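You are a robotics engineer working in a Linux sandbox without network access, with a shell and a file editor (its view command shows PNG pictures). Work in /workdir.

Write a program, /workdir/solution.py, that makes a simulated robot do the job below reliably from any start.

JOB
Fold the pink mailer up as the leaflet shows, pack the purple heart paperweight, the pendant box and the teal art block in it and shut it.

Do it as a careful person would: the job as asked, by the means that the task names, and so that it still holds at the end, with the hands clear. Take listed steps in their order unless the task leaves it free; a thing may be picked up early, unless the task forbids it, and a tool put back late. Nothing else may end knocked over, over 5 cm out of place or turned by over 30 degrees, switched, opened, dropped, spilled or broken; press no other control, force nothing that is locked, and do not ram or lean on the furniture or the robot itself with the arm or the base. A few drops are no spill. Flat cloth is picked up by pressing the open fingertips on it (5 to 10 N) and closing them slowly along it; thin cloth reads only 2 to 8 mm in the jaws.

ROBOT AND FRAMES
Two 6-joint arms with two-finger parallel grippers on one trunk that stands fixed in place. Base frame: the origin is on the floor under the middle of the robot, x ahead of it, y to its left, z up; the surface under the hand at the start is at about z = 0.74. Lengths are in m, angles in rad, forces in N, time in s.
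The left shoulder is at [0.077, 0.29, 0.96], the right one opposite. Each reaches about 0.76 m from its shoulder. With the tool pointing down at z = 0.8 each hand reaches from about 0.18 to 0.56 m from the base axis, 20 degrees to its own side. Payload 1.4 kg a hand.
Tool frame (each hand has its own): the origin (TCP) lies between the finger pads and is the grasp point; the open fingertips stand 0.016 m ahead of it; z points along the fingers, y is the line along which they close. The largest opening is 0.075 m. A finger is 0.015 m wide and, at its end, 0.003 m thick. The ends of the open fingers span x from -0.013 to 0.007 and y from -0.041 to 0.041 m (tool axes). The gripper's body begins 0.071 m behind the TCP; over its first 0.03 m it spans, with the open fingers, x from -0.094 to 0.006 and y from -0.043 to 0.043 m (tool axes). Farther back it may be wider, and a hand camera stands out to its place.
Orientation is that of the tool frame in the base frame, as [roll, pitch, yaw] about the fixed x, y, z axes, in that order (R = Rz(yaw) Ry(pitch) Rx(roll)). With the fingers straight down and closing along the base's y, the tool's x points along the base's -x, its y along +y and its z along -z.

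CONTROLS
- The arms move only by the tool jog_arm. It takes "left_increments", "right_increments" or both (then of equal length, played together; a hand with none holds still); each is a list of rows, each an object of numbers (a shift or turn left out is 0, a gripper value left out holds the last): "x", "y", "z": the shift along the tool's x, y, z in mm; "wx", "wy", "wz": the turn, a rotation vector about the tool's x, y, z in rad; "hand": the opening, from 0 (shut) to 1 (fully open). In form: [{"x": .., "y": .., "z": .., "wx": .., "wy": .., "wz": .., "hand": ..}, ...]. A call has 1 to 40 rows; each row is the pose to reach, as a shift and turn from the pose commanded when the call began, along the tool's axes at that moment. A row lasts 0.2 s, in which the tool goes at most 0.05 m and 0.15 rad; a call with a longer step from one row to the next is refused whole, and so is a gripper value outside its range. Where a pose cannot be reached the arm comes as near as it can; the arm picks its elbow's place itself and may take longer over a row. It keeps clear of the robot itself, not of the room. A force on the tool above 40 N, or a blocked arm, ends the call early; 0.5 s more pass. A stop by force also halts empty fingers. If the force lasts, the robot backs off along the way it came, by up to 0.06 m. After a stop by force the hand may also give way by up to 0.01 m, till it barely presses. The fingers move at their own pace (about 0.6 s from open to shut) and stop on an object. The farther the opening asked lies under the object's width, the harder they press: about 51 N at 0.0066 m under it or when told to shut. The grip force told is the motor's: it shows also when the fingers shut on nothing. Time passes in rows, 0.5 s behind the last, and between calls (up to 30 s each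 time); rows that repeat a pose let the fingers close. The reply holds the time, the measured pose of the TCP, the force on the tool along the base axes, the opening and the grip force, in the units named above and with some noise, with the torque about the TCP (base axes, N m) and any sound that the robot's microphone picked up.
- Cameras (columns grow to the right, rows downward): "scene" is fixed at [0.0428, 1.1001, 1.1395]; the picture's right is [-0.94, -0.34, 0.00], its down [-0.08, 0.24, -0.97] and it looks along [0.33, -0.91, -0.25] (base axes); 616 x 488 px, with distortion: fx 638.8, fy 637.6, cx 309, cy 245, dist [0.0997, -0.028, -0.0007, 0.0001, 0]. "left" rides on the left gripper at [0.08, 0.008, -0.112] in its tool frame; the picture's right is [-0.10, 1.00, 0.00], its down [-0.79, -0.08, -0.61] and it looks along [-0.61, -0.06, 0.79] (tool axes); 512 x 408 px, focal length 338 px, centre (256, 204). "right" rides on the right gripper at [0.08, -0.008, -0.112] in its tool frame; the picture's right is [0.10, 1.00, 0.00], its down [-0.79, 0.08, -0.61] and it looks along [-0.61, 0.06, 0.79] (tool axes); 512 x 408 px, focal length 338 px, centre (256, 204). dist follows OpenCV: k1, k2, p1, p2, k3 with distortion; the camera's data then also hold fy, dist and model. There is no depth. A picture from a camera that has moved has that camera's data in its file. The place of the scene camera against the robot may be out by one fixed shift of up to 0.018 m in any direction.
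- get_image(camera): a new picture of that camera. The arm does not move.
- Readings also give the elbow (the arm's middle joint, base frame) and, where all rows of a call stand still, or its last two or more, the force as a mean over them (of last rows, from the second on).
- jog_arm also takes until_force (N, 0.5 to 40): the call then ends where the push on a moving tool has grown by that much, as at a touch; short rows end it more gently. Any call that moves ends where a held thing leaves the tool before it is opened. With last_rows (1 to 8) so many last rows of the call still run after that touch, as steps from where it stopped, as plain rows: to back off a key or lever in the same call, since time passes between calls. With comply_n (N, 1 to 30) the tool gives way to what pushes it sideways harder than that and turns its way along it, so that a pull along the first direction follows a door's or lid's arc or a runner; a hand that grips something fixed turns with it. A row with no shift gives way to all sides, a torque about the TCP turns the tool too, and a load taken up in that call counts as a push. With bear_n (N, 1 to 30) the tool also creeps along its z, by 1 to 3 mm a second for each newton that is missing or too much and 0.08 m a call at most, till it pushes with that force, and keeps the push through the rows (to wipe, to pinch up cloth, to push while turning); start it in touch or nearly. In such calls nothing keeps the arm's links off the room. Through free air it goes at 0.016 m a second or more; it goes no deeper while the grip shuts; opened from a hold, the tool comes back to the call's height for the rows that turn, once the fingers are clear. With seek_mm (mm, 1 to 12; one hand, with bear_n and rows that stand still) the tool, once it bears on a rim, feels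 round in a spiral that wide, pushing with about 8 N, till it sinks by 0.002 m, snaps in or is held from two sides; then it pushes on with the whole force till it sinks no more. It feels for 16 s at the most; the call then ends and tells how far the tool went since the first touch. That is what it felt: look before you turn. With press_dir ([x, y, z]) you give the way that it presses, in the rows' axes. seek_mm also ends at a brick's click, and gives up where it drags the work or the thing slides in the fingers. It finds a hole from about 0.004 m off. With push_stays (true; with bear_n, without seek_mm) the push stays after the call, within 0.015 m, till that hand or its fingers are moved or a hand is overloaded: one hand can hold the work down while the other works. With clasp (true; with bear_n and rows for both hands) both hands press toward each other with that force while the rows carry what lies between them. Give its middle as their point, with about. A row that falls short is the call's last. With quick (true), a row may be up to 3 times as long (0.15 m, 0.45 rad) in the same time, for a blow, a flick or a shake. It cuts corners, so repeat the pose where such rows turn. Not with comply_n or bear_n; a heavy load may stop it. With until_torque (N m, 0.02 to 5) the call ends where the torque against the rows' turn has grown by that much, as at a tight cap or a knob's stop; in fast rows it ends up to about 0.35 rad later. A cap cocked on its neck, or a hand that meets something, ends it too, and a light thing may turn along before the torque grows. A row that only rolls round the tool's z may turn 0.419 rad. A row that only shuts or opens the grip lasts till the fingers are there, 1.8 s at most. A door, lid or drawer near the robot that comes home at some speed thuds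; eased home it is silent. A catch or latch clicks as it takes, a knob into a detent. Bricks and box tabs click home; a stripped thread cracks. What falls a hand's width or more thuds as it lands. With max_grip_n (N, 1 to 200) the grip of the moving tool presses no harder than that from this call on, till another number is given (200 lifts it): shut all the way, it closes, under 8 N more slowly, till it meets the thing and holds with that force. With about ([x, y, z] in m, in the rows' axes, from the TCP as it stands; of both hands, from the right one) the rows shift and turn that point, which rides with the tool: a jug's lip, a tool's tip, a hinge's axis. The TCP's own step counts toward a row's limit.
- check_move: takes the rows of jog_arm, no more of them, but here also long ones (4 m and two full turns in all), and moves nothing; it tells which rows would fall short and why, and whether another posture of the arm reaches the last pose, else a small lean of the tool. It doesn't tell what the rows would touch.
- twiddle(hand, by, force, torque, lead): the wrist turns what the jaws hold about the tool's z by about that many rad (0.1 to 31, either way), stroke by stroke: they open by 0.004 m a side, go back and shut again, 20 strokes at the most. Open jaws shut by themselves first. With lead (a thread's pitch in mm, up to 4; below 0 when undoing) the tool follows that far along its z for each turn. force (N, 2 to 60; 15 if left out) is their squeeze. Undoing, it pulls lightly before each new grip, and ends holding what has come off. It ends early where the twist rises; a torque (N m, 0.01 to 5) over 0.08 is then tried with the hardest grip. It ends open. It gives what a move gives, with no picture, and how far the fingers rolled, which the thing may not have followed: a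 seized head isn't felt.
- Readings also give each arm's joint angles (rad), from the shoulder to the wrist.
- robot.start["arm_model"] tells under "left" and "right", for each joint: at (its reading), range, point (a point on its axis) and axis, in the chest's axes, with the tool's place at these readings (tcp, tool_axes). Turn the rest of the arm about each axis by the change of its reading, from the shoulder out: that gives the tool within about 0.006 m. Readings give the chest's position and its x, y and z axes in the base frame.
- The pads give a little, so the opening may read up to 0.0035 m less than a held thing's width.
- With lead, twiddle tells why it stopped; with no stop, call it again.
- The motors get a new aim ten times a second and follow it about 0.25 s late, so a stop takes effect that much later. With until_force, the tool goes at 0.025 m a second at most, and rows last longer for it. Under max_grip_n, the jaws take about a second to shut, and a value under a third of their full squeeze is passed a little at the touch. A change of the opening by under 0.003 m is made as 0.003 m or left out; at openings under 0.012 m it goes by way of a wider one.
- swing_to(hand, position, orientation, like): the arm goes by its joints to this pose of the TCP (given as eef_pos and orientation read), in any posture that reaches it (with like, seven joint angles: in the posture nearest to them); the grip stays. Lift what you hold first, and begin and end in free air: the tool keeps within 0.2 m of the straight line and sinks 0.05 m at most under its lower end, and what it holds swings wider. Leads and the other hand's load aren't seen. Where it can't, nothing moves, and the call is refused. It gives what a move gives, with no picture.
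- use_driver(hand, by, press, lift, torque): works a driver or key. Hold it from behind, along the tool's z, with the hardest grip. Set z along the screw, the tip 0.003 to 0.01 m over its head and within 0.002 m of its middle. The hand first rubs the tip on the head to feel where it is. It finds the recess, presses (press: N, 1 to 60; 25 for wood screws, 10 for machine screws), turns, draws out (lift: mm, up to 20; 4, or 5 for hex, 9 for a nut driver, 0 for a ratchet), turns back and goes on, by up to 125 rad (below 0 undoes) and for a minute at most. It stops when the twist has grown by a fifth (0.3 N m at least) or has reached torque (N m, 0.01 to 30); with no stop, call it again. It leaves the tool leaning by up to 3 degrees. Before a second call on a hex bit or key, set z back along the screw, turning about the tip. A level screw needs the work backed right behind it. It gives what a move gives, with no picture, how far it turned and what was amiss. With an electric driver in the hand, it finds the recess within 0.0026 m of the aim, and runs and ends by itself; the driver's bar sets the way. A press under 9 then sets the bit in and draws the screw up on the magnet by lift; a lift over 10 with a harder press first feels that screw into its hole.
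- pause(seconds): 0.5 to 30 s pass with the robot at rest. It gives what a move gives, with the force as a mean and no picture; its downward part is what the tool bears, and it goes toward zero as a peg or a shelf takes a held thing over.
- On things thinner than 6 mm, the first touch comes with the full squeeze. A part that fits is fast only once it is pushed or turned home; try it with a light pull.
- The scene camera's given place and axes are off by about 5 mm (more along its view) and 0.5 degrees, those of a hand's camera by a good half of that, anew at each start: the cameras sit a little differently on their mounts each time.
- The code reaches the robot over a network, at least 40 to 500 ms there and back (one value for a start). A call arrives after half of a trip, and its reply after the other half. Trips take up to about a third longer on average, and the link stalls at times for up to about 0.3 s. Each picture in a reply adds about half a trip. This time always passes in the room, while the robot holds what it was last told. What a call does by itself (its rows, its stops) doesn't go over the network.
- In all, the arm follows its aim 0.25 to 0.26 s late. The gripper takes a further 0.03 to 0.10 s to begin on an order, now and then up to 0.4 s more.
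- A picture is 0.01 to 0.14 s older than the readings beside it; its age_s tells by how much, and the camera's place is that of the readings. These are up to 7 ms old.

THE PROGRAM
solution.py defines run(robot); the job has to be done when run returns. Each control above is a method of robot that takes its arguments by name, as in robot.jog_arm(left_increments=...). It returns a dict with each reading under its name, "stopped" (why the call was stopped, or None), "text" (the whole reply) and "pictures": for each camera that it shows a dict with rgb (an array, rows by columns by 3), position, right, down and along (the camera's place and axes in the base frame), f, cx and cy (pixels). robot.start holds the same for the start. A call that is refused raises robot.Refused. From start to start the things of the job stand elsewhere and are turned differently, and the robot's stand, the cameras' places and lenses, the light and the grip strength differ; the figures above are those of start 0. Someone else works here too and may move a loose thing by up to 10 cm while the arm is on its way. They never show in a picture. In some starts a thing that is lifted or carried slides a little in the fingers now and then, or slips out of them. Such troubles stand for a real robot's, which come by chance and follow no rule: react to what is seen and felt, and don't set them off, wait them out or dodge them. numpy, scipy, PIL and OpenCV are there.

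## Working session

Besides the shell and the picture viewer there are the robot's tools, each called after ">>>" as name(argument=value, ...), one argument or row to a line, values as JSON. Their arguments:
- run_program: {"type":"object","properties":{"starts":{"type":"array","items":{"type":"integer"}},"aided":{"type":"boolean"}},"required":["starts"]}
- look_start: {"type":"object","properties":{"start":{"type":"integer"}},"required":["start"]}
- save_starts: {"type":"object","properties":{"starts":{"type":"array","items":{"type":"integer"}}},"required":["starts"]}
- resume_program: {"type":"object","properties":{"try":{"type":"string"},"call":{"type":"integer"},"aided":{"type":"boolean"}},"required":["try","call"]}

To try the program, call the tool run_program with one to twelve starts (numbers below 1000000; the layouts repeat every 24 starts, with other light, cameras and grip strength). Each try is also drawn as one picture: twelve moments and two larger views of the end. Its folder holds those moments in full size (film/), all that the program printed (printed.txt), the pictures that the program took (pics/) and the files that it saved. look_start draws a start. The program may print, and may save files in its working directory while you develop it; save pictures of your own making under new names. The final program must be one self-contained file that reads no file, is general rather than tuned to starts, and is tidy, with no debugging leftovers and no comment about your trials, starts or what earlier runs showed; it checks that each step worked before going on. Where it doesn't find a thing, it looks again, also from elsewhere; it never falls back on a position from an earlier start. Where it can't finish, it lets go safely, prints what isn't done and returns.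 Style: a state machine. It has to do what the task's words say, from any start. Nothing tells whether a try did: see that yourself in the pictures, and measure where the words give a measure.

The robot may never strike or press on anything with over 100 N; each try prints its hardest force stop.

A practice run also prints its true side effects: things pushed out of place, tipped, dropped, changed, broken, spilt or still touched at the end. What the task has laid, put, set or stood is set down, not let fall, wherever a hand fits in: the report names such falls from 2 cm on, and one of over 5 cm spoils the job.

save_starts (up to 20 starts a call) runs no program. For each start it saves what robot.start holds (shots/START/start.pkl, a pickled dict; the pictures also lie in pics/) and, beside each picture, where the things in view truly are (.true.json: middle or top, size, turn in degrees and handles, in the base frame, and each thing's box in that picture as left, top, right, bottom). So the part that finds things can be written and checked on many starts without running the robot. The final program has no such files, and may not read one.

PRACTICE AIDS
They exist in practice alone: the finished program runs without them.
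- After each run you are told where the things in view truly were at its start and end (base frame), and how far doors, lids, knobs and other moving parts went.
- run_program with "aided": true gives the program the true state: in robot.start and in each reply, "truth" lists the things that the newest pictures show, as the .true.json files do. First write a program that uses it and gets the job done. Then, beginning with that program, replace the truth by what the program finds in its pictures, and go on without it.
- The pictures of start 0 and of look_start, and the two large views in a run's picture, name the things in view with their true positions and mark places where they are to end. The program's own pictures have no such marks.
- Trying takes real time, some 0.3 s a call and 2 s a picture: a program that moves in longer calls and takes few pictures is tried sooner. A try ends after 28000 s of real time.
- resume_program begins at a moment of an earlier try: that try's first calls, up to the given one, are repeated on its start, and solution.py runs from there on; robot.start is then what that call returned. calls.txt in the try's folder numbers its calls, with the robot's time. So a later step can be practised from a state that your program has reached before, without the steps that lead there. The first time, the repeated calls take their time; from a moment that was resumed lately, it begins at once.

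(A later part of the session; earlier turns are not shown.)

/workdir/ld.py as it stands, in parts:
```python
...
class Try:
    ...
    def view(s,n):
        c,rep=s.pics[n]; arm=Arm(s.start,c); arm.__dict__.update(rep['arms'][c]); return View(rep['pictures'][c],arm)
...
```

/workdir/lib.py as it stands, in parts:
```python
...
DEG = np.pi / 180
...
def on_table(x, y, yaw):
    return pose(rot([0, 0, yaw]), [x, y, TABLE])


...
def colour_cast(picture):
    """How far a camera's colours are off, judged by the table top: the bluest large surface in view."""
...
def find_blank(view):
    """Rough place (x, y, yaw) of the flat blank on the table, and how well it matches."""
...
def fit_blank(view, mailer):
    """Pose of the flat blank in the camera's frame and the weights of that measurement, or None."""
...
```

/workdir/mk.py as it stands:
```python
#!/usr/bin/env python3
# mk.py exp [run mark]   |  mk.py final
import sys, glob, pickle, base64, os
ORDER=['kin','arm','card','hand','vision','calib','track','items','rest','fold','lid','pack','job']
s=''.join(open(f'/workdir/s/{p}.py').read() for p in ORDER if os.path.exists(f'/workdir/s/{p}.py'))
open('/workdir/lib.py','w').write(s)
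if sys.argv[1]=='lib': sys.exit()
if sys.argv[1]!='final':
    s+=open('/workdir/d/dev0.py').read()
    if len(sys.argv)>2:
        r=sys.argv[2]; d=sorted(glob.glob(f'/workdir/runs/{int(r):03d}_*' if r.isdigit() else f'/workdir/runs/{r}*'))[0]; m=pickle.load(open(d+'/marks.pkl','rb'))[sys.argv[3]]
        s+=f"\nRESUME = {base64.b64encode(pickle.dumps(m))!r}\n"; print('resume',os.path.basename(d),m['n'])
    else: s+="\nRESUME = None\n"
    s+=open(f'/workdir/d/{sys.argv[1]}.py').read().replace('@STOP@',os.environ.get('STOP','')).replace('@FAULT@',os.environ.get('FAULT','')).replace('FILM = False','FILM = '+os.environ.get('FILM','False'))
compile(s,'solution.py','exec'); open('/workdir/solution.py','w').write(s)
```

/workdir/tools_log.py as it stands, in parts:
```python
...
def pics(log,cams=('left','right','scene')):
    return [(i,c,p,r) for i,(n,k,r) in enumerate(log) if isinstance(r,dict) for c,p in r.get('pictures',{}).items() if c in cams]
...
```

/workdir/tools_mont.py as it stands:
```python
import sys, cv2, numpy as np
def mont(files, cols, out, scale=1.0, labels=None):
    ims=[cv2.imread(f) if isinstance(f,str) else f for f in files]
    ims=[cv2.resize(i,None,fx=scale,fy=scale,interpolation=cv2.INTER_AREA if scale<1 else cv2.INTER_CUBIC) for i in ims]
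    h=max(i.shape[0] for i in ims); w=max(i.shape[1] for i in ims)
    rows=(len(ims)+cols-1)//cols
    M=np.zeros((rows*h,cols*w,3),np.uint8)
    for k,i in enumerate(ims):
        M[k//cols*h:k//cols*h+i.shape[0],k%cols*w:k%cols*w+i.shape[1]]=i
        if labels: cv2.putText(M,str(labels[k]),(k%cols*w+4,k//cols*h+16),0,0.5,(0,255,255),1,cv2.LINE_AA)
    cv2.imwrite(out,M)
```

```bash
cd /workdir && for d in runs/094_*; do echo $d $(grep ^SEQ $d/trace.txt | cut -c5-); done; cat > tmp/v1.py <<'EOF'
from ld import *
t=Try(94,413); ns=sorted(t.pics)[:9]
cast=colour_cast(dict(rgb=cv2.imread(t.d+'/pics/000_left.png')[...,::-1]))
for n in ns:
    t.pics[n][1]['arms']['left']['cast']=cast
    v=t.view(n); rough,score=find_blank(v); seen=fit_blank(v,on_table(*rough))
    print(n,t.pics[n][0],np.round(rough/[.001,.001,DEG]),round(score,2),bool(seen))
EOF
./py tmp/v1.py; ./py mk.py j1
```

```text
runs/094_start408 find_mailer find_things_to_pack move_heart move_pendant find_things_to_pack slide_mailer front left_back_ear back right_back_ear right_front_ear left_front_ear roll_right_side roll_left_side pack_three_things find_things_to_pack pack_three_things find_things_to_pack pack_three_things pack_three_things find_things_to_pack pack_three_things find_things_to_pack slide_mailer right_wing left_wing tuck_flap tuck_lid press_lid_home
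runs/094_start409 find_mailer find_things_to_pack move_heart move_pendant move_teal slide_mailer front left_back_ear back right_back_ear right_front_ear left_front_ear roll_right_side roll_left_side pack_three_things find_things_to_pack pack_three_things find_things_to_pack slide_mailer pack_three_things find_things_to_pack slide_mailer pack_three_things find_things_to_pack pack_three_things find_things_to_pack pack_three_things find_things_to_pack pack_three_things find_things_to_pack pack_three_things find_things_to_pack slide_mailer right_wing left_wing tuck_flap tuck_lid press_lid_home
runs/094_start410 find_mailer find_things_to_pack move_heart move_pendant move_teal slide_mailer front left_back_ear back right_back_ear right_front_ear left_front_ear roll_right_side roll_left_side pack_three_things find_things_to_pack pack_three_things find_things_to_pack pack_three_things find_things_to_pack right_wing left_wing tuck_flap tuck_lid press_lid_home
runs/094_start411 find_mailer find_things_to_pack move_heart move_pendant move_teal slide_mailer front left_back_ear back right_back_ear right_front_ear left_front_ear roll_right_side roll_left_side pack_three_things find_things_to_pack pack_three_things pack_three_things find_things_to_pack pack_three_things find_things_to_pack slide_mailer right_wing left_wing tuck_flap tuck_lid press_lid_home
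runs/094_start412 find_mailer find_things_to_pack move_heart move_teal slide_mailer front left_back_ear back right_back_ear right_front_ear left_front_ear roll_right_side roll_left_side pack_three_things find_things_to_pack pack_three_things find_things_to_pack pack_three_things find_things_to_pack right_wing left_wing tuck_flap tuck_lid press_lid_home
runs/094_start413 find_mailer find_mailer find_mailer
runs/094_start414 find_mailer find_things_to_pack move_pendant move_teal slide_mailer front left_back_ear back right_back_ear right_front_ear left_front_ear roll_right_side roll_left_side pack_three_things find_things_to_pack pack_three_things find_things_to_pack pack_three_things find_things_to_pack slide_mailer right_wing left_wing tuck_flap tuck_lid press_lid_home
runs/094_start415 find_mailer find_things_to_pack move_heart slide_mailer front left_back_ear back right_back_ear right_front_ear left_front_ear roll_right_side roll_left_side pack_three_things find_things_to_pack pack_three_things find_things_to_pack pack_three_things find_things_to_pack right_wing left_wing tuck_flap tuck_lid press_lid_home
runs/094_start416 find_mailer find_things_to_pack move_heart slide_mailer move_pendant front left_back_ear back right_back_ear right_front_ear left_front_ear roll_right_side roll_left_side pack_three_things find_things_to_pack pack_three_things find_things_to_pack pack_three_things find_things_to_pack right_wing left_wing tuck_flap tuck_lid press_lid_home
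runs/094_start417 find_mailer find_things_to_pack move_heart move_teal slide_mailer front left_back_ear back right_back_ear right_front_ear left_front_ear roll_right_side roll_left_side pack_three_things find_things_to_pack pack_three_things find_things_to_pack pack_three_things find_things_to_pack slide_mailer right_wing left_wing tuck_flap tuck_lid press_lid_home
runs/094_start418 find_mailer find_things_to_pack move_heart move_pendant slide_mailer front left_back_ear back right_back_ear right_front_ear left_front_ear roll_right_side roll_left_side pack_three_things find_things_to_pack pack_three_things find_things_to_pack pack_three_things find_things_to_pack right_wing left_wing tuck_flap tuck_lid press_lid_home
runs/094_start419 find_mailer find_things_to_pack move_heart move_pendant move_teal slide_mailer front left_back_ear back right_back_ear right_front_ear left_front_ear roll_right_side roll_left_side slide_mailer pack_three_things find_things_to_pack pack_three_things find_things_to_pack pack_three_things find_things_to_pack right_wing left_wing tuck_flap tuck_lid press_lid_home
4 left [260.  20. 264.] 0.8 True
6 left [265.  25. 264.] 0.58 True
8 left [265.  25. 264.] 0.72 True
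10 left [265.  30. 264.] 0.6 True
12 left [265.  30. 264.] 0.65 True
14 left [265.  30. 264.] 0.55 True
16 left [270.  25. 264.] 0.59 True
18 left [260.  30. 264.] 0.58 True
20 left [265.  25. 264.] 0.61 True
```

```bash
cd /workdir && cat s/pack.py
```

```text
# ---- Moving and packing the things ---------------------------------------------------------------

CAMERA = mm(88, 0, -116)
# From where a hand looks over the table: ahead, to its own side, the bearing of its camera and its lean.
OUTLOOKS = ((.27, .22, 0, 0), (.42, .17, 0, 14), (.3, .33, 20, 4), (.27, .05, 0, 0))
OVER_WALLS = .083
Move = namedtuple('Move', 'hand grasp goal strain', defaults=(0,))


def gripper_balls(T, gap):
    """The middles and radii of balls that stand for the gripper at T, with its camera and wrist."""
    pairs = (0, 2.5 + gap * 500, 11, 6), (-15, 10.5 + gap * 500, -15, 20), (-25, 52, -55, 28), (-70, 52, -60, 26)
    balls = mm(*[(x, sign * y, z, r) for x, y, z, r in pairs for sign in (1, -1)], (40, 0, -112, 10), (*CAMERA * 1000, 22), (-44, 0, -120, 35), (-44, 0, -175, 38))
    return apply(T, balls[:, :3]), balls[:, 3]


def paint(image, points):
    """Mark the hull of these points on the table's grid."""
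    cells = np.round((np.asarray(points)[:, :2] - GRID[0, 0, :2]) / CELL).astype('i4')
    cv2.fillConvexPoly(image, cv2.convexHull(cells), 1)


def room_beside(marked):
    """How far each cell of the table's grid is from the marked ones."""
    return cv2.distanceTransform((marked == 0).astype('u1'), cv2.DIST_L2, 5) * CELL


def look_up(image, points):
    return sample(image, (points - GRID[0, 0, :2]) / CELL, 1.)


def thinned(points, apart):
    """The points without those that lie too near an earlier one."""
    kept = []
    while len(points):
        kept.append(points[0])
        points = points[np.linalg.norm(points - points[0], axis=1) > apart]
    return kept


def hovering(T):
    return shift(.07 * UP) @ drawn_back(T, .07)


def way_round(mailer, first, last):
    """Poses of a thing on its way from one pose to another, past the side of the mailer's upright lid and over its walls."""
    def outside(T):
        x, y, _ = T[:3, 3]
        wide = np.copysign(max(abs(x), .225), x)
        return [(x, y, .03), (wide, y, .04), (wide, min(y, -.035), OVER_WALLS)] if y > .03 or abs(x) > .2 else [(x, y, OVER_WALLS)]

    first, last = (inv(mailer.frame) @ T for T in (first, last))
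    if first[0, 3] * last[0, 3] > 0 and min(abs(first[0, 3]), abs(last[0, 3])) > .11:
        points = outside(first)[:2] + outside(last)[:2][::-1]
    else:
        points = outside(first) + ([(last[0, 3], -.035, OVER_WALLS)] if abs(last[0, 3]) < HALF_X else outside(last)[::-1])
    return [mailer.frame @ pose(blend(first, last, min(k / 2, 1))[:3, :3], point) for k, point in enumerate(points)]


class Packer:
    """Finds the things to be packed, moves them out of the way of the folding, and puts them into the mailer."""

    def __init__(self, rig, mailer, items):
        self.rig, self.mailer, self.items = rig, mailer, items
        self.hands = [Hand(rig, side, ROOM) for side in SIDES]
        self.table = np.zeros(GRID.shape[:2], 'f4')
        self.beyond = None  # how far each cell is from the bare table

    def lost(self):
        return [item for item in self.items if item.frame is None]

    def look_inside(self):
        """Look into the mailer from both sides. Only what is seen there counts as packed."""
        views = []
        for hand in self.hands:
            hand.swing(self.mailer.frame @ hand_pose(mm(hand.sign * 100, -25, 195), lean(-hand.sign * X, 3), -hand.sign * Y), .03)
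            views.append(hand.look())
            hand.rest()
        for item in self.items:
            if (item.packed or item.frame is None) and not item.find(views, self.mailer, .35):
                item.lose()
        return views

    def search(self):
        """Look into the mailer and then over the whole table for the things, and note where the table is bare."""
        views = self.look_inside() if self.mailer.is_box else []
        if views and not self.lost():
            return
        for hand in self.hands:
            hand.park()
        for hand in self.hands:
            for ahead, aside, turn, tilt in OUTLOOKS:
                heading = rot(-hand.sign * turn * DEG * UP) @ X
                hand.swing(hand_pose([ahead, -hand.sign * aside, TABLE + .24], lean(heading, tilt), np.cross(UP, heading)), .03)
                views.append(hand.look())
            hand.park()
        self.table += sum(view.from_above((view.blue - .5) * (view.free() & ~view.pink)) for view in views)
        self.map_table()
        for item in self.items:
            if not item.packed:
                item.find(views, self.mailer, .4)
        for item in self.lost():
            if not item.find(views, self.mailer, .4, on_edge=True):
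                item.find(views, self.mailer, .25)

    def map_table(self):
        for frame, slab in zip(self.mailer.poses(), SLABS):
            paint(self.table, apply(frame, slab))
        self.beyond = room_beside(cv2.morphologyEx((self.table > 0).astype('u1'), cv2.MORPH_CLOSE, (ring(0, .06) > 0).astype('u1')))

    def overhang(self, T):
        """How far the gripper at T stands out to where other things may be: off the bare table, but for the rim of the bench to the left."""
        x, y, _ = gripper_balls(T, FULL_GAP)[0].T
        return look_up(self.beyond, np.c_[np.maximum(x, .34), y - np.clip(y - .15, 0, .06)]).max()

    def work_room(self):
        """How far each cell of the table is from where the mailer and the hands will sweep."""
        swept = np.zeros(self.table.shape, 'u1')
        if self.mailer.is_box:
            paint(swept, apply(self.mailer.frame, prism(rectangle(135, 70, 10), 0)))
            return room_beside(swept)
        for share in np.linspace(0, 1, 16):
            for slab in SLABS:
                paint(swept, apply(on_table(*(self.mailer.place + share * self.mailer.astray)), slab))
        paint(swept, apply(on_table(*WORK_PLACE), prism(rectangle(290, 45, -10), 0)))
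        return room_beside(swept)

    def in_the_way(self, item):
        room = look_up(self.work_room(), item.frame[None, :2, 3])[0]
        return room < (.048 if self.mailer.angles['front'] < 30 else .032)

    def clearance(self, item, poses, mailer, gap=FULL_GAP):
        """How far the gripper at these poses stays from the mailer and the other things."""
        solids = [(frame, slab, THICK) for frame, slab in zip(mailer.poses(), SLABS)]
        solids += [(other.frame, np.vstack(other.parts), Item.HEIGHT) for other in self.items if other is not item and other.frame is not None]
        middles, radii = map(np.concatenate, zip(*[gripper_balls(T, gap) for T in poses]))
        least = np.inf
        for frame, corners, height in solids:
            outline = cv2.convexHull(corners[:, :2].astype('f4'))
            for (x, y, z), radius in zip(apply(inv(frame), middles), radii):
                least = min(least, np.hypot(min(cv2.pointPolygonTest(outline, (x, y), True), 0), max(z - height, -z, 0)) - radius)
        return least

    def strain(self, hand, item, T, mailer, gap=FULL_GAP):
        """How awkward this pose is for the hand that deals with the thing: 0 at best, infinite if it cannot be taken."""
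        shoulder = hand.arm.chain.point[0]
        if abs(wrapped(bearing(np.cross(T[:3, 1], UP)) - bearing(T[:3, 3] - shoulder))) > 85 * DEG or np.linalg.norm(apply(T, CAMERA) - shoulder) > .6:
            return np.inf
        if self.overhang(T) > .005 or mailer.angles['front'] > 20 and hand.sign * T[1, 3] > .08:  # the arm would reach across the lid
            return np.inf
        q, short = hand.arm.solve(T, hand.arm.chain.at)
        ahead = min(apply(hand.arm.chain.fk(q), np.array([CAMERA, TIP]))[:, 0] - [.184, .232])  # of the robot's own body
        margin = np.abs(q[:, None] - hand.arm.chain.range).min() / DEG
        clearance = self.clearance(item, [T], mailer, gap)
        if short > .001 or margin < 6 or clearance < -.005 or ahead < 0:
            return np.inf
        return max(0, 1 - margin / 30) + max(0, 1 - clearance / .015) + max(0, 1.5 - ahead / .02) + abs(np.arccos(-T[2, 2]) / DEG - 24) / 40

    def visit_strain(self, hand, item, T, mailer, gap=FULL_GAP, onward=()):
        """The same, with the way that the hand takes from its parking place to the pose, and onward."""
        strain = self.strain(hand, item, T, mailer, gap)
        if strain == np.inf or hand.arm.solve(hovering(T), hand.arm.chain.at)[1] > .003:
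            return np.inf
        way = [drawn_back(T, .035), drawn_back(T, .07)] + [blend(hovering(T), park_pose(hand.sign), share) for share in (0, .15, .3, .5)]
        clearance = self.clearance(item, way + list(onward), mailer, gap)
        return strain + max(0, 1 - clearance / .025) if clearance > -.002 else np.inf

    def picking_strain(self, hand, item, frame, grasp, mailer, onward=()):
        return self.visit_strain(hand, item, frame @ grasp.pose, mailer, FULL_GAP, onward) + item.tried.count((hand, grasp.tilt))

    def packing_move(self, item, frame=None):
        """The best move that takes the thing from where it lies, or from this pose, to its slot in the mailer; or None."""
        frame = item.frame if frame is None else frame
        slot, moves, hand = item.slot, [], self.hands[int(frame[1, 3] < 0)]
        box = self.mailer if self.mailer.is_box else Mailer(WORK_PLACE, OPEN_BOX)
        for grasp in item.grasps([slot.tilt]):
            if grasp.width == item.size.max():
                off_centre = apply(grasp.pose, TIP) @ grasp.heading
                goal = box.frame @ pose(rot(UP * (90 * DEG - bearing(grasp.heading))), mm(slot.x, slot.y, 3) - off_centre / 2 * Y)
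                way = way_round(box, frame, goal)[:-1]
                onward = [blend(A, B, share) @ grasp.pose for A, B in zip(way, way[1:]) for share in (0, .25, .5, .75)]
                moves.append(Move(hand, grasp, goal, self.picking_strain(hand, item, frame, grasp, box, onward)))
        move = min(moves, key=lambda move: move.strain)
        return move if move.strain < np.inf else None

    def bare_spots(self, item):
        """Places on the table where the thing is out of the way, and how much room each has to spare."""
        others = np.zeros(self.table.shape, 'u1')
        for other in self.items:
            if other is not item and other.frame is not None and not other.packed:
                paint(others, other.corners)
        room = np.min([self.work_room() - .056, room_beside(self.beyond) - .042, room_beside(others) - .056], 0)[::2, ::2]
        return GRID[::2, ::2][room > 0], room[room > 0]

    def clearing_move(self, item):
        """A move that takes the thing to a bare spot, if possible to one from which it can be packed, or None."""
        def handiest(hand, tilt):
            holds = [(self.picking_strain(hand, item, item.frame, grasp, self.mailer), hand, grasp) for grasp in item.grasps([tilt])]
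            return min(holds, key=lambda hold: hold[0])

        spots, room = self.bare_spots(item)
        second_best = []
        for strain, hand, grasp in sorted((handiest(hand, tilt) for hand in self.hands for tilt in (24, 12, 45, 0, 52)), key=lambda hold: hold[0]):
            shoulder = hand.arm.chain.point[0]
            away = np.linalg.norm((spots - shoulder)[:, :2], axis=1)
            order = np.argsort(np.abs(away - (.52 if item.slot.tilt > 30 else .36)) + .3 * np.abs(spots[:, 1] - item.frame[1, 3]) - 3 * np.minimum(room, .012))
            for spot, turn in product(thinned(spots[order], .02)[:25] if strain < np.inf else [], (0, 25, -25, 50, -50)):
                goal = on_table(*spot[:2], bearing(spot - shoulder) + turn * DEG - bearing(grasp.heading))
                half_way = shift(.06 * UP) @ blend(item.frame, goal, .5) @ grasp.pose
                if self.visit_strain(hand, item, goal @ grasp.pose, self.mailer) < 1.8 and self.strain(hand, item, half_way, Mailer(self.mailer.place)) < np.inf:
                    later = self.packing_move(item, goal)
                    if later and later.strain < 1.4:
                        return Move(hand, grasp, goal)
                    if later or np.linalg.norm(spot - item.frame[:3, 3]) > .04:
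                        second_best.append(Move(hand, grasp, goal, strain + (later.strain if later else 9)))
        return min(second_best, key=lambda move: move.strain, default=None)

    def reach_for(self, item, plan):
        """Bring a hand up to the thing and tell the move, if there is one. Plan anew while it is not where it was thought to be."""
        for _ in range(3):
            move, expected = plan(item), item.frame
            if move is None:
                return None
            item.tried.append((move.hand, move.grasp.tilt))
            for hand in self.hands:
                hand.park()
            move.hand.swing(hovering(expected @ move.grasp.pose))
            move.hand.go(drawn_back(expected @ move.grasp.pose, .07), gap=FULL_GAP)
            if not item.find([move.hand.look()], self.mailer, .35):
                item.lose()
                raise Failure(f'the {item.name} is not where it was')
            if np.linalg.norm(item.frame[:3, 3] - expected[:3, 3]) < .015:
                turns = [abs(wrapped(bearing(item.frame[:3, :3] @ grasp.heading) - bearing(expected[:3, :3] @ move.grasp.heading))) if
                         grasp.width == move.grasp.width else np.inf for grasp in item.grasps([move.grasp.tilt])]
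                grasp = list(item.grasps([move.grasp.tilt]))[np.argmin(turns)]
                if min(turns) < 15 * DEG:
                    return Move(move.hand, grasp, move.goal @ pose(rot(UP * (bearing(move.grasp.heading) - bearing(grasp.heading)))))
            item.tried.pop()
            move.hand.rise(.07)
        raise Failure(f'the {item.name} does not stay in its place')

    def pick(self, item, move):
        """Take hold of the thing. A touch on the table tells how far along the camera's line of sight it really lies."""
        hand, grasp = move.hand, move.grasp
        T, sight = item.frame @ grasp.pose, apply(hand.goal, CAMERA) - item.frame[:3, 3]
        hand.go(drawn_back(T, .04), T, speed=.08)
        if not item.still_there(hand.look()):
            item.lose()
            self.release(hand, FULL_GAP)
            raise Failure(f'the {item.name} is not between the fingers')
        hand.follow([shift(-.003 * UP) @ T] * 5, pushes=np.outer([.3, .7, 1, 1, 1], -6 * UP))
        height = np.clip(hand.where()[2] - TABLE - .004 * np.sin(grasp.tilt * DEG), -.008, .008)
        T = shift(sight * height / sight[2]) @ T
        hand.follow([shift((height + .003) * UP) @ hand.goal] * 2 + [T] * 3)
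        hand.grip(0, 45)
        item.lose()
        if abs(hand.arm.gap - grasp.width) > .006:
            self.release(hand, FULL_GAP)
            raise Failure(f'the fingers did not close on the {item.name}')
        return T

    def carry(self, item, move, way, slide=0.):
        """Pick the thing up, take it through the poses of the way and set it down at the move's goal."""
        hand, grasp, start = move.hand, move.grasp, self.pick(item, move)
        way = [shift(.024 * UP) @ start] + [T @ grasp.pose for T in way]
        T = move.goal @ grasp.pose
        try:
            hand.go(*way, speed=.12)
            hand.go(shift(.022 * UP) @ T, speed=.08)
        except Slipped:
            item.tried.pop()
            raise
        except Failure:
            passed = np.argmin([np.linalg.norm((P - hand.goal)[:3, 3]) for P in way])
            with suppress(Failure):
                hand.go(*way[max(passed - 1, 0)::-1], speed=.1)
            self.set_down(hand, shift((start - hand.goal)[2, 3] * UP) @ hand.goal, FULL_GAP)
            raise
        self.set_down(hand, T, grasp.width + .007, slide)
        item.tried.clear()
        hand.grip(FULL_GAP)

    def set_down(self, hand, T, gap, slide=0.):
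        """Lower the thing in the hand to T, or short of it if it lands on something there; slide it on ahead of T and let go."""
        ahead = np.cross(T[:3, 1], UP)
        for short in (0, .004, .008):
            low = shift(.005 * UP - short * ahead) @ T
            if short:
                hand.go(shift(.019 * UP) @ low, speed=.04)
            with suppress(Failure):
                hand.follow(hand.line(low, speed=.025), until_force=12)
            if (hand.goal - T)[2, 3] < .013:
                break
        with suppress(Failure):
            hand.follow(hand.line(*[shift(z * UP + slide * ahead) @ T for z in (.005, -.002)], speed=.025), until_force=12)
        self.release(hand, gap)

    def release(self, hand, gap):
        hand.grip(gap)
        if hand.arm.gap < gap - .0015:  # the fingers are wedged between walls
            hand.grip(hand.arm.gap - .003)
        hand.go(drawn_back(hand.goal, .03), speed=.06)
        hand.go(drawn_back(hand.goal, .08))

    def stroke(self, item, start, end, press=0.):
        """Draw the shut fingers of the nearer hand from one point to another, turned so that the hand keeps clear of the rest."""
        def poses(heading, tilt):
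            return [hand_pose(point, lean(heading, tilt), np.cross(UP, heading)) for point in (start, end)]

        hand = self.hands[int(start[1] < 0)]
        if self.mailer.is_box and on_floor(start, self.mailer):
            first, last = poses(self.mailer.frame[:3, 1], np.interp(max(apply(inv(self.mailer.frame), np.array([start, end]))[:, 1]), [0, .03], [25, 45]))
        else:
            ways = [poses(rot(turn * DEG * UP) @ X, tilt) for turn in range(-90, 91, 15) for tilt in (8, 22, 35, 44, 52)]
            strains = [sum(self.visit_strain(hand, item, T, self.mailer, 0.) for T in way) for way in ways]
            if min(strains) == np.inf:
                raise Failure(f'no hand can get at the {item.name}')
            first, last = ways[np.argmin(strains)]
        item.lose()
        for other in self.hands:
            other.park()
        hand.swing(hovering(first))
        hand.go(shift(.02 * UP) @ drawn_back(first, .04), shift(.006 * UP) @ first, gap=0)
        hand.follow([first] * 3, pushes=np.outer([0, .5, 1], -press * UP))
        hand.follow(hand.line(last, last, last, speed=.04), pushes=press * (.6 * unit(end - start) - UP))
        hand.go(shift(.02 * UP) @ drawn_back(last, .04), hovering(last))
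        hand.park()

    def way_to_room(self, item):
        """The direction from the thing to the nearest bare spot that is well within reach."""
        middle = item.frame[:3, 3]
        spots = [self.mailer.frame[:3, 3]] if item.packed else [spot for spot in self.bare_spots(item)[0] if np.linalg.norm(spot - middle) > .04]
        if not spots:
            raise Failure(f'no room for the {item.name}')
        return unit(min(spots, key=lambda spot: np.linalg.norm(spot - middle) + 2 * abs(spot[0] - .42)) - middle)

    def lay_flat(self, item):
        """Tip a thing that stands on its edge over, towards the side where there is room."""
        top, across = item.frame[:3, 3] + .026 * UP, item.frame[:3, 1] * np.copysign(1, item.frame[:3, 1] @ self.way_to_room(item))
        self.stroke(item, top - .04 * across, top + .025 * across)

    def slide(self, item, by):
        """Slide a thing that cannot be gripped where it lies, with the fingertips on its top."""
        top = item.frame[:3, 3] + Item.HEIGHT * UP
        self.stroke(item, top, top + by, 5)

    def set_aside(self, item):
        move = self.reach_for(item, self.clearing_move)
        if move is None:
            return self.slide(item, .06 * self.way_to_room(item))
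        way = way_round(self.mailer, item.frame, move.goal) if self.mailer.angles['front'] > 20 else []
        self.carry(item, move, way + [shift(.024 * UP) @ move.goal])
        item.frame = move.goal
        if not item.find([move.hand.look()], self.mailer, .3):
            item.lose()
        move.hand.rise(.06)
        move.hand.park()

    def pack(self, item):
        move = len(item.tried) < 2 and self.reach_for(item, self.packing_move)
        if not move:
            return self.set_aside(item)
        inward = self.mailer.frame[:3, :3] @ mm(0, np.clip(item.slot.y, -17, 10) - item.slot.y, 73)
        self.carry(item, move, way_round(self.mailer, item.frame, move.goal) + [shift(inward) @ move.goal], item.slot.slide / 1000)
        move.hand.rest()

    def unsettled(self):
        """The things that do not yet lie in the mailer, clear of its walls."""
        return [item for item in self.items if not item.packed or item.crowding.any() and item.nudges < 3]

    def pack_next(self):
        item = self.unsettled()[0]
        if not item.packed:
            return self.pack(item)
        item.nudges += 1
        self.slide(item, self.mailer.frame[:3, :3] @ item.crowding)
```

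```bash
cd /workdir && for k in 409 408; do echo == $k; sed -n '/MARK pack_three_things1/,/MARK right_wing1/p' runs/094_start$k/trace.txt | grep -E "BELIEF|MARK|HELD|STOP" | sed 's/BELIEF \(\[[^]]*\]\).*tip=0/B \1/' | cut -c1-170; done
```

```text
== 409
MARK pack_three_things1 342
      # HELD purp tilt 24 corr [-1.7  0.2  1.6]
      # HELD placed {'purp': [-37, -17, 11, 1]}
      # BELIEF [429.   6. -95.] front earR=94 back earR=86 topR=84 innerR=94 front earL=84 tip=1 [None, [596, 229, -160], [410, -370, 169]] cpu 1
MARK find_things_to_pack2 365
      # BELIEF [430.   6. -95.] front earR=94 back earR=86 topR=84 innerR=94 front earL=84 tip=1 [[420, 41, -94, 'P'], [596, 229, -160], [410, -370, 169]] cpu 1
MARK pack_three_things2 375
      # HELD pend tilt 45 corr [-1.5  4.3  1.9]
      # HELD placed {'purp': [-38, -17, 11, 0], 'pend': [22, 16, 11, 1]}
      # BELIEF [439.   1. -91.] front earR=94 back earR=86 topR=84 innerR=94 front earL=84 tip=1 [[420, 41, -94, 'P'], None, [410, -370, 169]] cpu 1
MARK find_things_to_pack3 398
      # BELIEF [439.   1. -91.] front earR=94 back earR=86 topR=84 innerR=94 front earL=84 tip=1 [[426, 34, -91, 'P'], [460, -22, -5, 'P'], [410, -370, 169]] cpu 1
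MARK slide_mailer2 408
      # BELIEF [418.  -8. -90.] front earR=94 back earR=86 topR=84 innerR=94 front earL=84 tip=1 [[426, 34, -91, 'P'], [460, -22, -5, 'P'], [410, -370, 169]] cpu 1
MARK pack_three_things3 420
      # BELIEF [434. -12. -84.] front earR=94 back earR=86 topR=84 innerR=94 front earL=84 tip=1 [[426, 34, -91, 'P'], None, [410, -370, 169]] cpu 1
MARK find_things_to_pack4 432
      # BELIEF [437. -12. -84.] front earR=94 back earR=86 topR=84 innerR=94 front earL=84 tip=1 [[422, 18, -80, 'P'], [463, -31, 2, 'P'], [410, -370, 169]] cpu 1
MARK slide_mailer3 442
      # BELIEF [414.  -6. -90.] front earR=94 back earR=86 topR=84 innerR=94 front earL=84 tip=1 [[422, 18, -80, 'P'], [463, -31, 2, 'P'], [410, -370, 169]] cpu 1
MARK pack_three_things4 454
      # HELD teal tilt 20 corr [-1.4  0.2  1.6]
 467   906 pack.carry._dsd.set_down teal=(387, -38, 767, 90.0, 0) |  STOP stopped in row 5 (right hand): the force on the tool changed by as much as was asked; the comman
 471   912 pack.carry._dsd.set_down teal=(384, -38, 766, 90.0, 1) |  M=411,-10,-90,t0 STOP stopped in row 5 (right hand): the force on the tool changed by as much as was 
 475   917 pack.carry._dsd.set_down teal=(382, -40, 766, 90.0, 1) |  STOP stopped in row 5 (right hand): the force on the tool changed by as much as was asked; the comman
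 478   920 pack.carry._dsd.set_down teal=(389, -36, 766, 90.0, 1) |  STOP stopped in row 5 (right hand): the force on the tool changed by as much as was asked; the comman
      # HELD placed {'purp': [-35, -14, 11, 0], 'pend': [20, 19, 11, 0], 'teal': [26, -24, 19, 23]}
      # BELIEF [411.  -9. -90.] front earR=94 back earR=86 topR=84 innerR=94 front earL=84 tip=1 [[422, 18, -80, 'P'], [463, -31, 2, 'P'], None] cpu 1
MARK find_things_to_pack5 489
      # BELIEF [411.  -6. -90.] front earR=94 back earR=86 topR=84 innerR=94 front earL=84 tip=1 [[401, 16, -83, 'P'], [435, -28, -6, 'P'], [380, -42, -3, 'P']] cpu 1
MARK pack_three_things5 499
      # BELIEF [412.  -7. -89.] front earR=94 back earR=86 topR=84 innerR=94 front earL=84 tip=1 [[401, 16, -83, 'P'], None, [380, -42, -3, 'P']] cpu 1
MARK find_things_to_pack6 511
      # BELIEF [413.  -6. -90.] front earR=94 back earR=86 topR=84 innerR=94 front earL=84 tip=1 [[402, 17, -84, 'P'], [436, -27, 176, 'P'], [382, -41, 1, 'P']] cpu 1
MARK pack_three_things6 521
      # BELIEF [415.  -6. -90.] front earR=94 back earR=86 topR=84 innerR=94 front earL=84 tip=1 [[402, 17, -84, 'P'], None, [382, -41, 1, 'P']] cpu 1
MARK find_things_to_pack7 533
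      # BELIEF [416.  -7. -90.] front earR=94 back earR=86 topR=84 innerR=94 front earL=84 tip=1 [[405, 17, -82, 'P'], [439, -27, -6, 'P'], [387, -23, 84, 'P']] cpu 1
MARK pack_three_things7 543
      # BELIEF [432.  -4. -90.] front earR=94 back earR=86 topR=84 innerR=94 front earL=84 tip=1 [[405, 17, -82, 'P'], [439, -27, -6, 'P'], None] cpu 1
MARK find_things_to_pack8 555
      # BELIEF [433.  -4. -90.] front earR=94 back earR=86 topR=84 innerR=94 front earL=84 tip=1 [[420, 19, -81, 'P'], [457, -24, -6, 'P'], [404, -41, 84, 'P']] cpu 1
MARK pack_three_things8 565
      # BELIEF [442.  -1. -90.] front earR=94 back earR=86 topR=84 innerR=94 front earL=84 tip=1 [[420, 19, -81, 'P'], [457, -24, -6, 'P'], None] cpu 1
MARK find_things_to_pack9 577
      # BELIEF [443.  -1. -90.] front earR=94 back earR=86 topR=84 innerR=94 front earL=84 tip=1 [[431, 24, -81, 'P'], [470, -17, 86, 'P'], [426, -16, 1, 'P']] cpu 1
MARK slide_mailer4 587
      # BELIEF [415.  -8. -90.] front earR=94 back earR=86 topR=84 innerR=94 front earL=84 tip=1 [[431, 24, -81, 'P'], [470, -17, 86, 'P'], [426, -16, 1, 'P']] cpu 2
MARK right_wing1 599
== 408
MARK pack_three_things1 342
      # HELD purp tilt 24 corr [-1.3 -0.   1.2]
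      # HELD placed {'purp': [-38, -11, 11, 0]}
      # B [427.  -3. -92.] [None, [701, 118, 179], [445, -412, 35]] cpu 1
MARK find_things_to_pack3 365
      # B [427.  -3. -92.] [[410, 31, -179, 'P'], [701, 118, 179], [445, -412, 35]] cpu 1
MARK pack_three_things2 375
      # B [427.  -3. -92.] [[410, 31, -179, 'P'], None, [445, -412, 35]] cpu 2
MARK find_things_to_pack4 387
      # B [427.  -4. -92.] [[411, 32, -178, 'P'], [707, 117, -6], [445, -411, 35]] cpu 2
MARK pack_three_things3 417
      # HELD pend tilt 52 corr [-3.6  0.4  1.1]
      # HELD placed {'purp': [-38, -11, 11, 0]}
      # B [426.  -3. -92.] [[411, 32, -178, 'P'], [582, 232, -162], [445, -411, 35]] cpu 6
MARK pack_three_things4 442
      # HELD pend tilt 45 corr [-1.   3.2  1.4]
      # HELD placed {'purp': [-38, -11, 11, 0], 'pend': [25, 25, 11, 0]}
      # B [432.  -4. -92.] [[411, 32, -178, 'P'], None, [445, -411, 35]] cpu 1
MARK find_things_to_pack5 465
      # B [433.  -4. -91.] [[416, 32, -177, 'P'], [459, -28, -91, 'P'], [445, -411, 35]] cpu 1
MARK pack_three_things5 475
      # HELD teal tilt 20 corr [ 0.1  0.1 -0.2]
      # HELD placed {'purp': [-37, -12, 11, 0], 'pend': [25, 27, 11, 0], 'teal': [23, -19, 11, 0]}
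      # B [439.  -5. -90.] [[416, 32, -177, 'P'], [459, -28, -91, 'P'], None] cpu 1
MARK find_things_to_pack6 498
      # B [439.  -5. -89.] [[419, 22, 175, 'P'], [467, -28, -90, 'P'], [419, -22, 0, 'P']] cpu 1
MARK slide_mailer2 508
      # B [416.  -9. -90.] [[419, 22, 175, 'P'], [467, -28, -90, 'P'], [419, -22, 0, 'P']] cpu 2
MARK right_wing1 520
```

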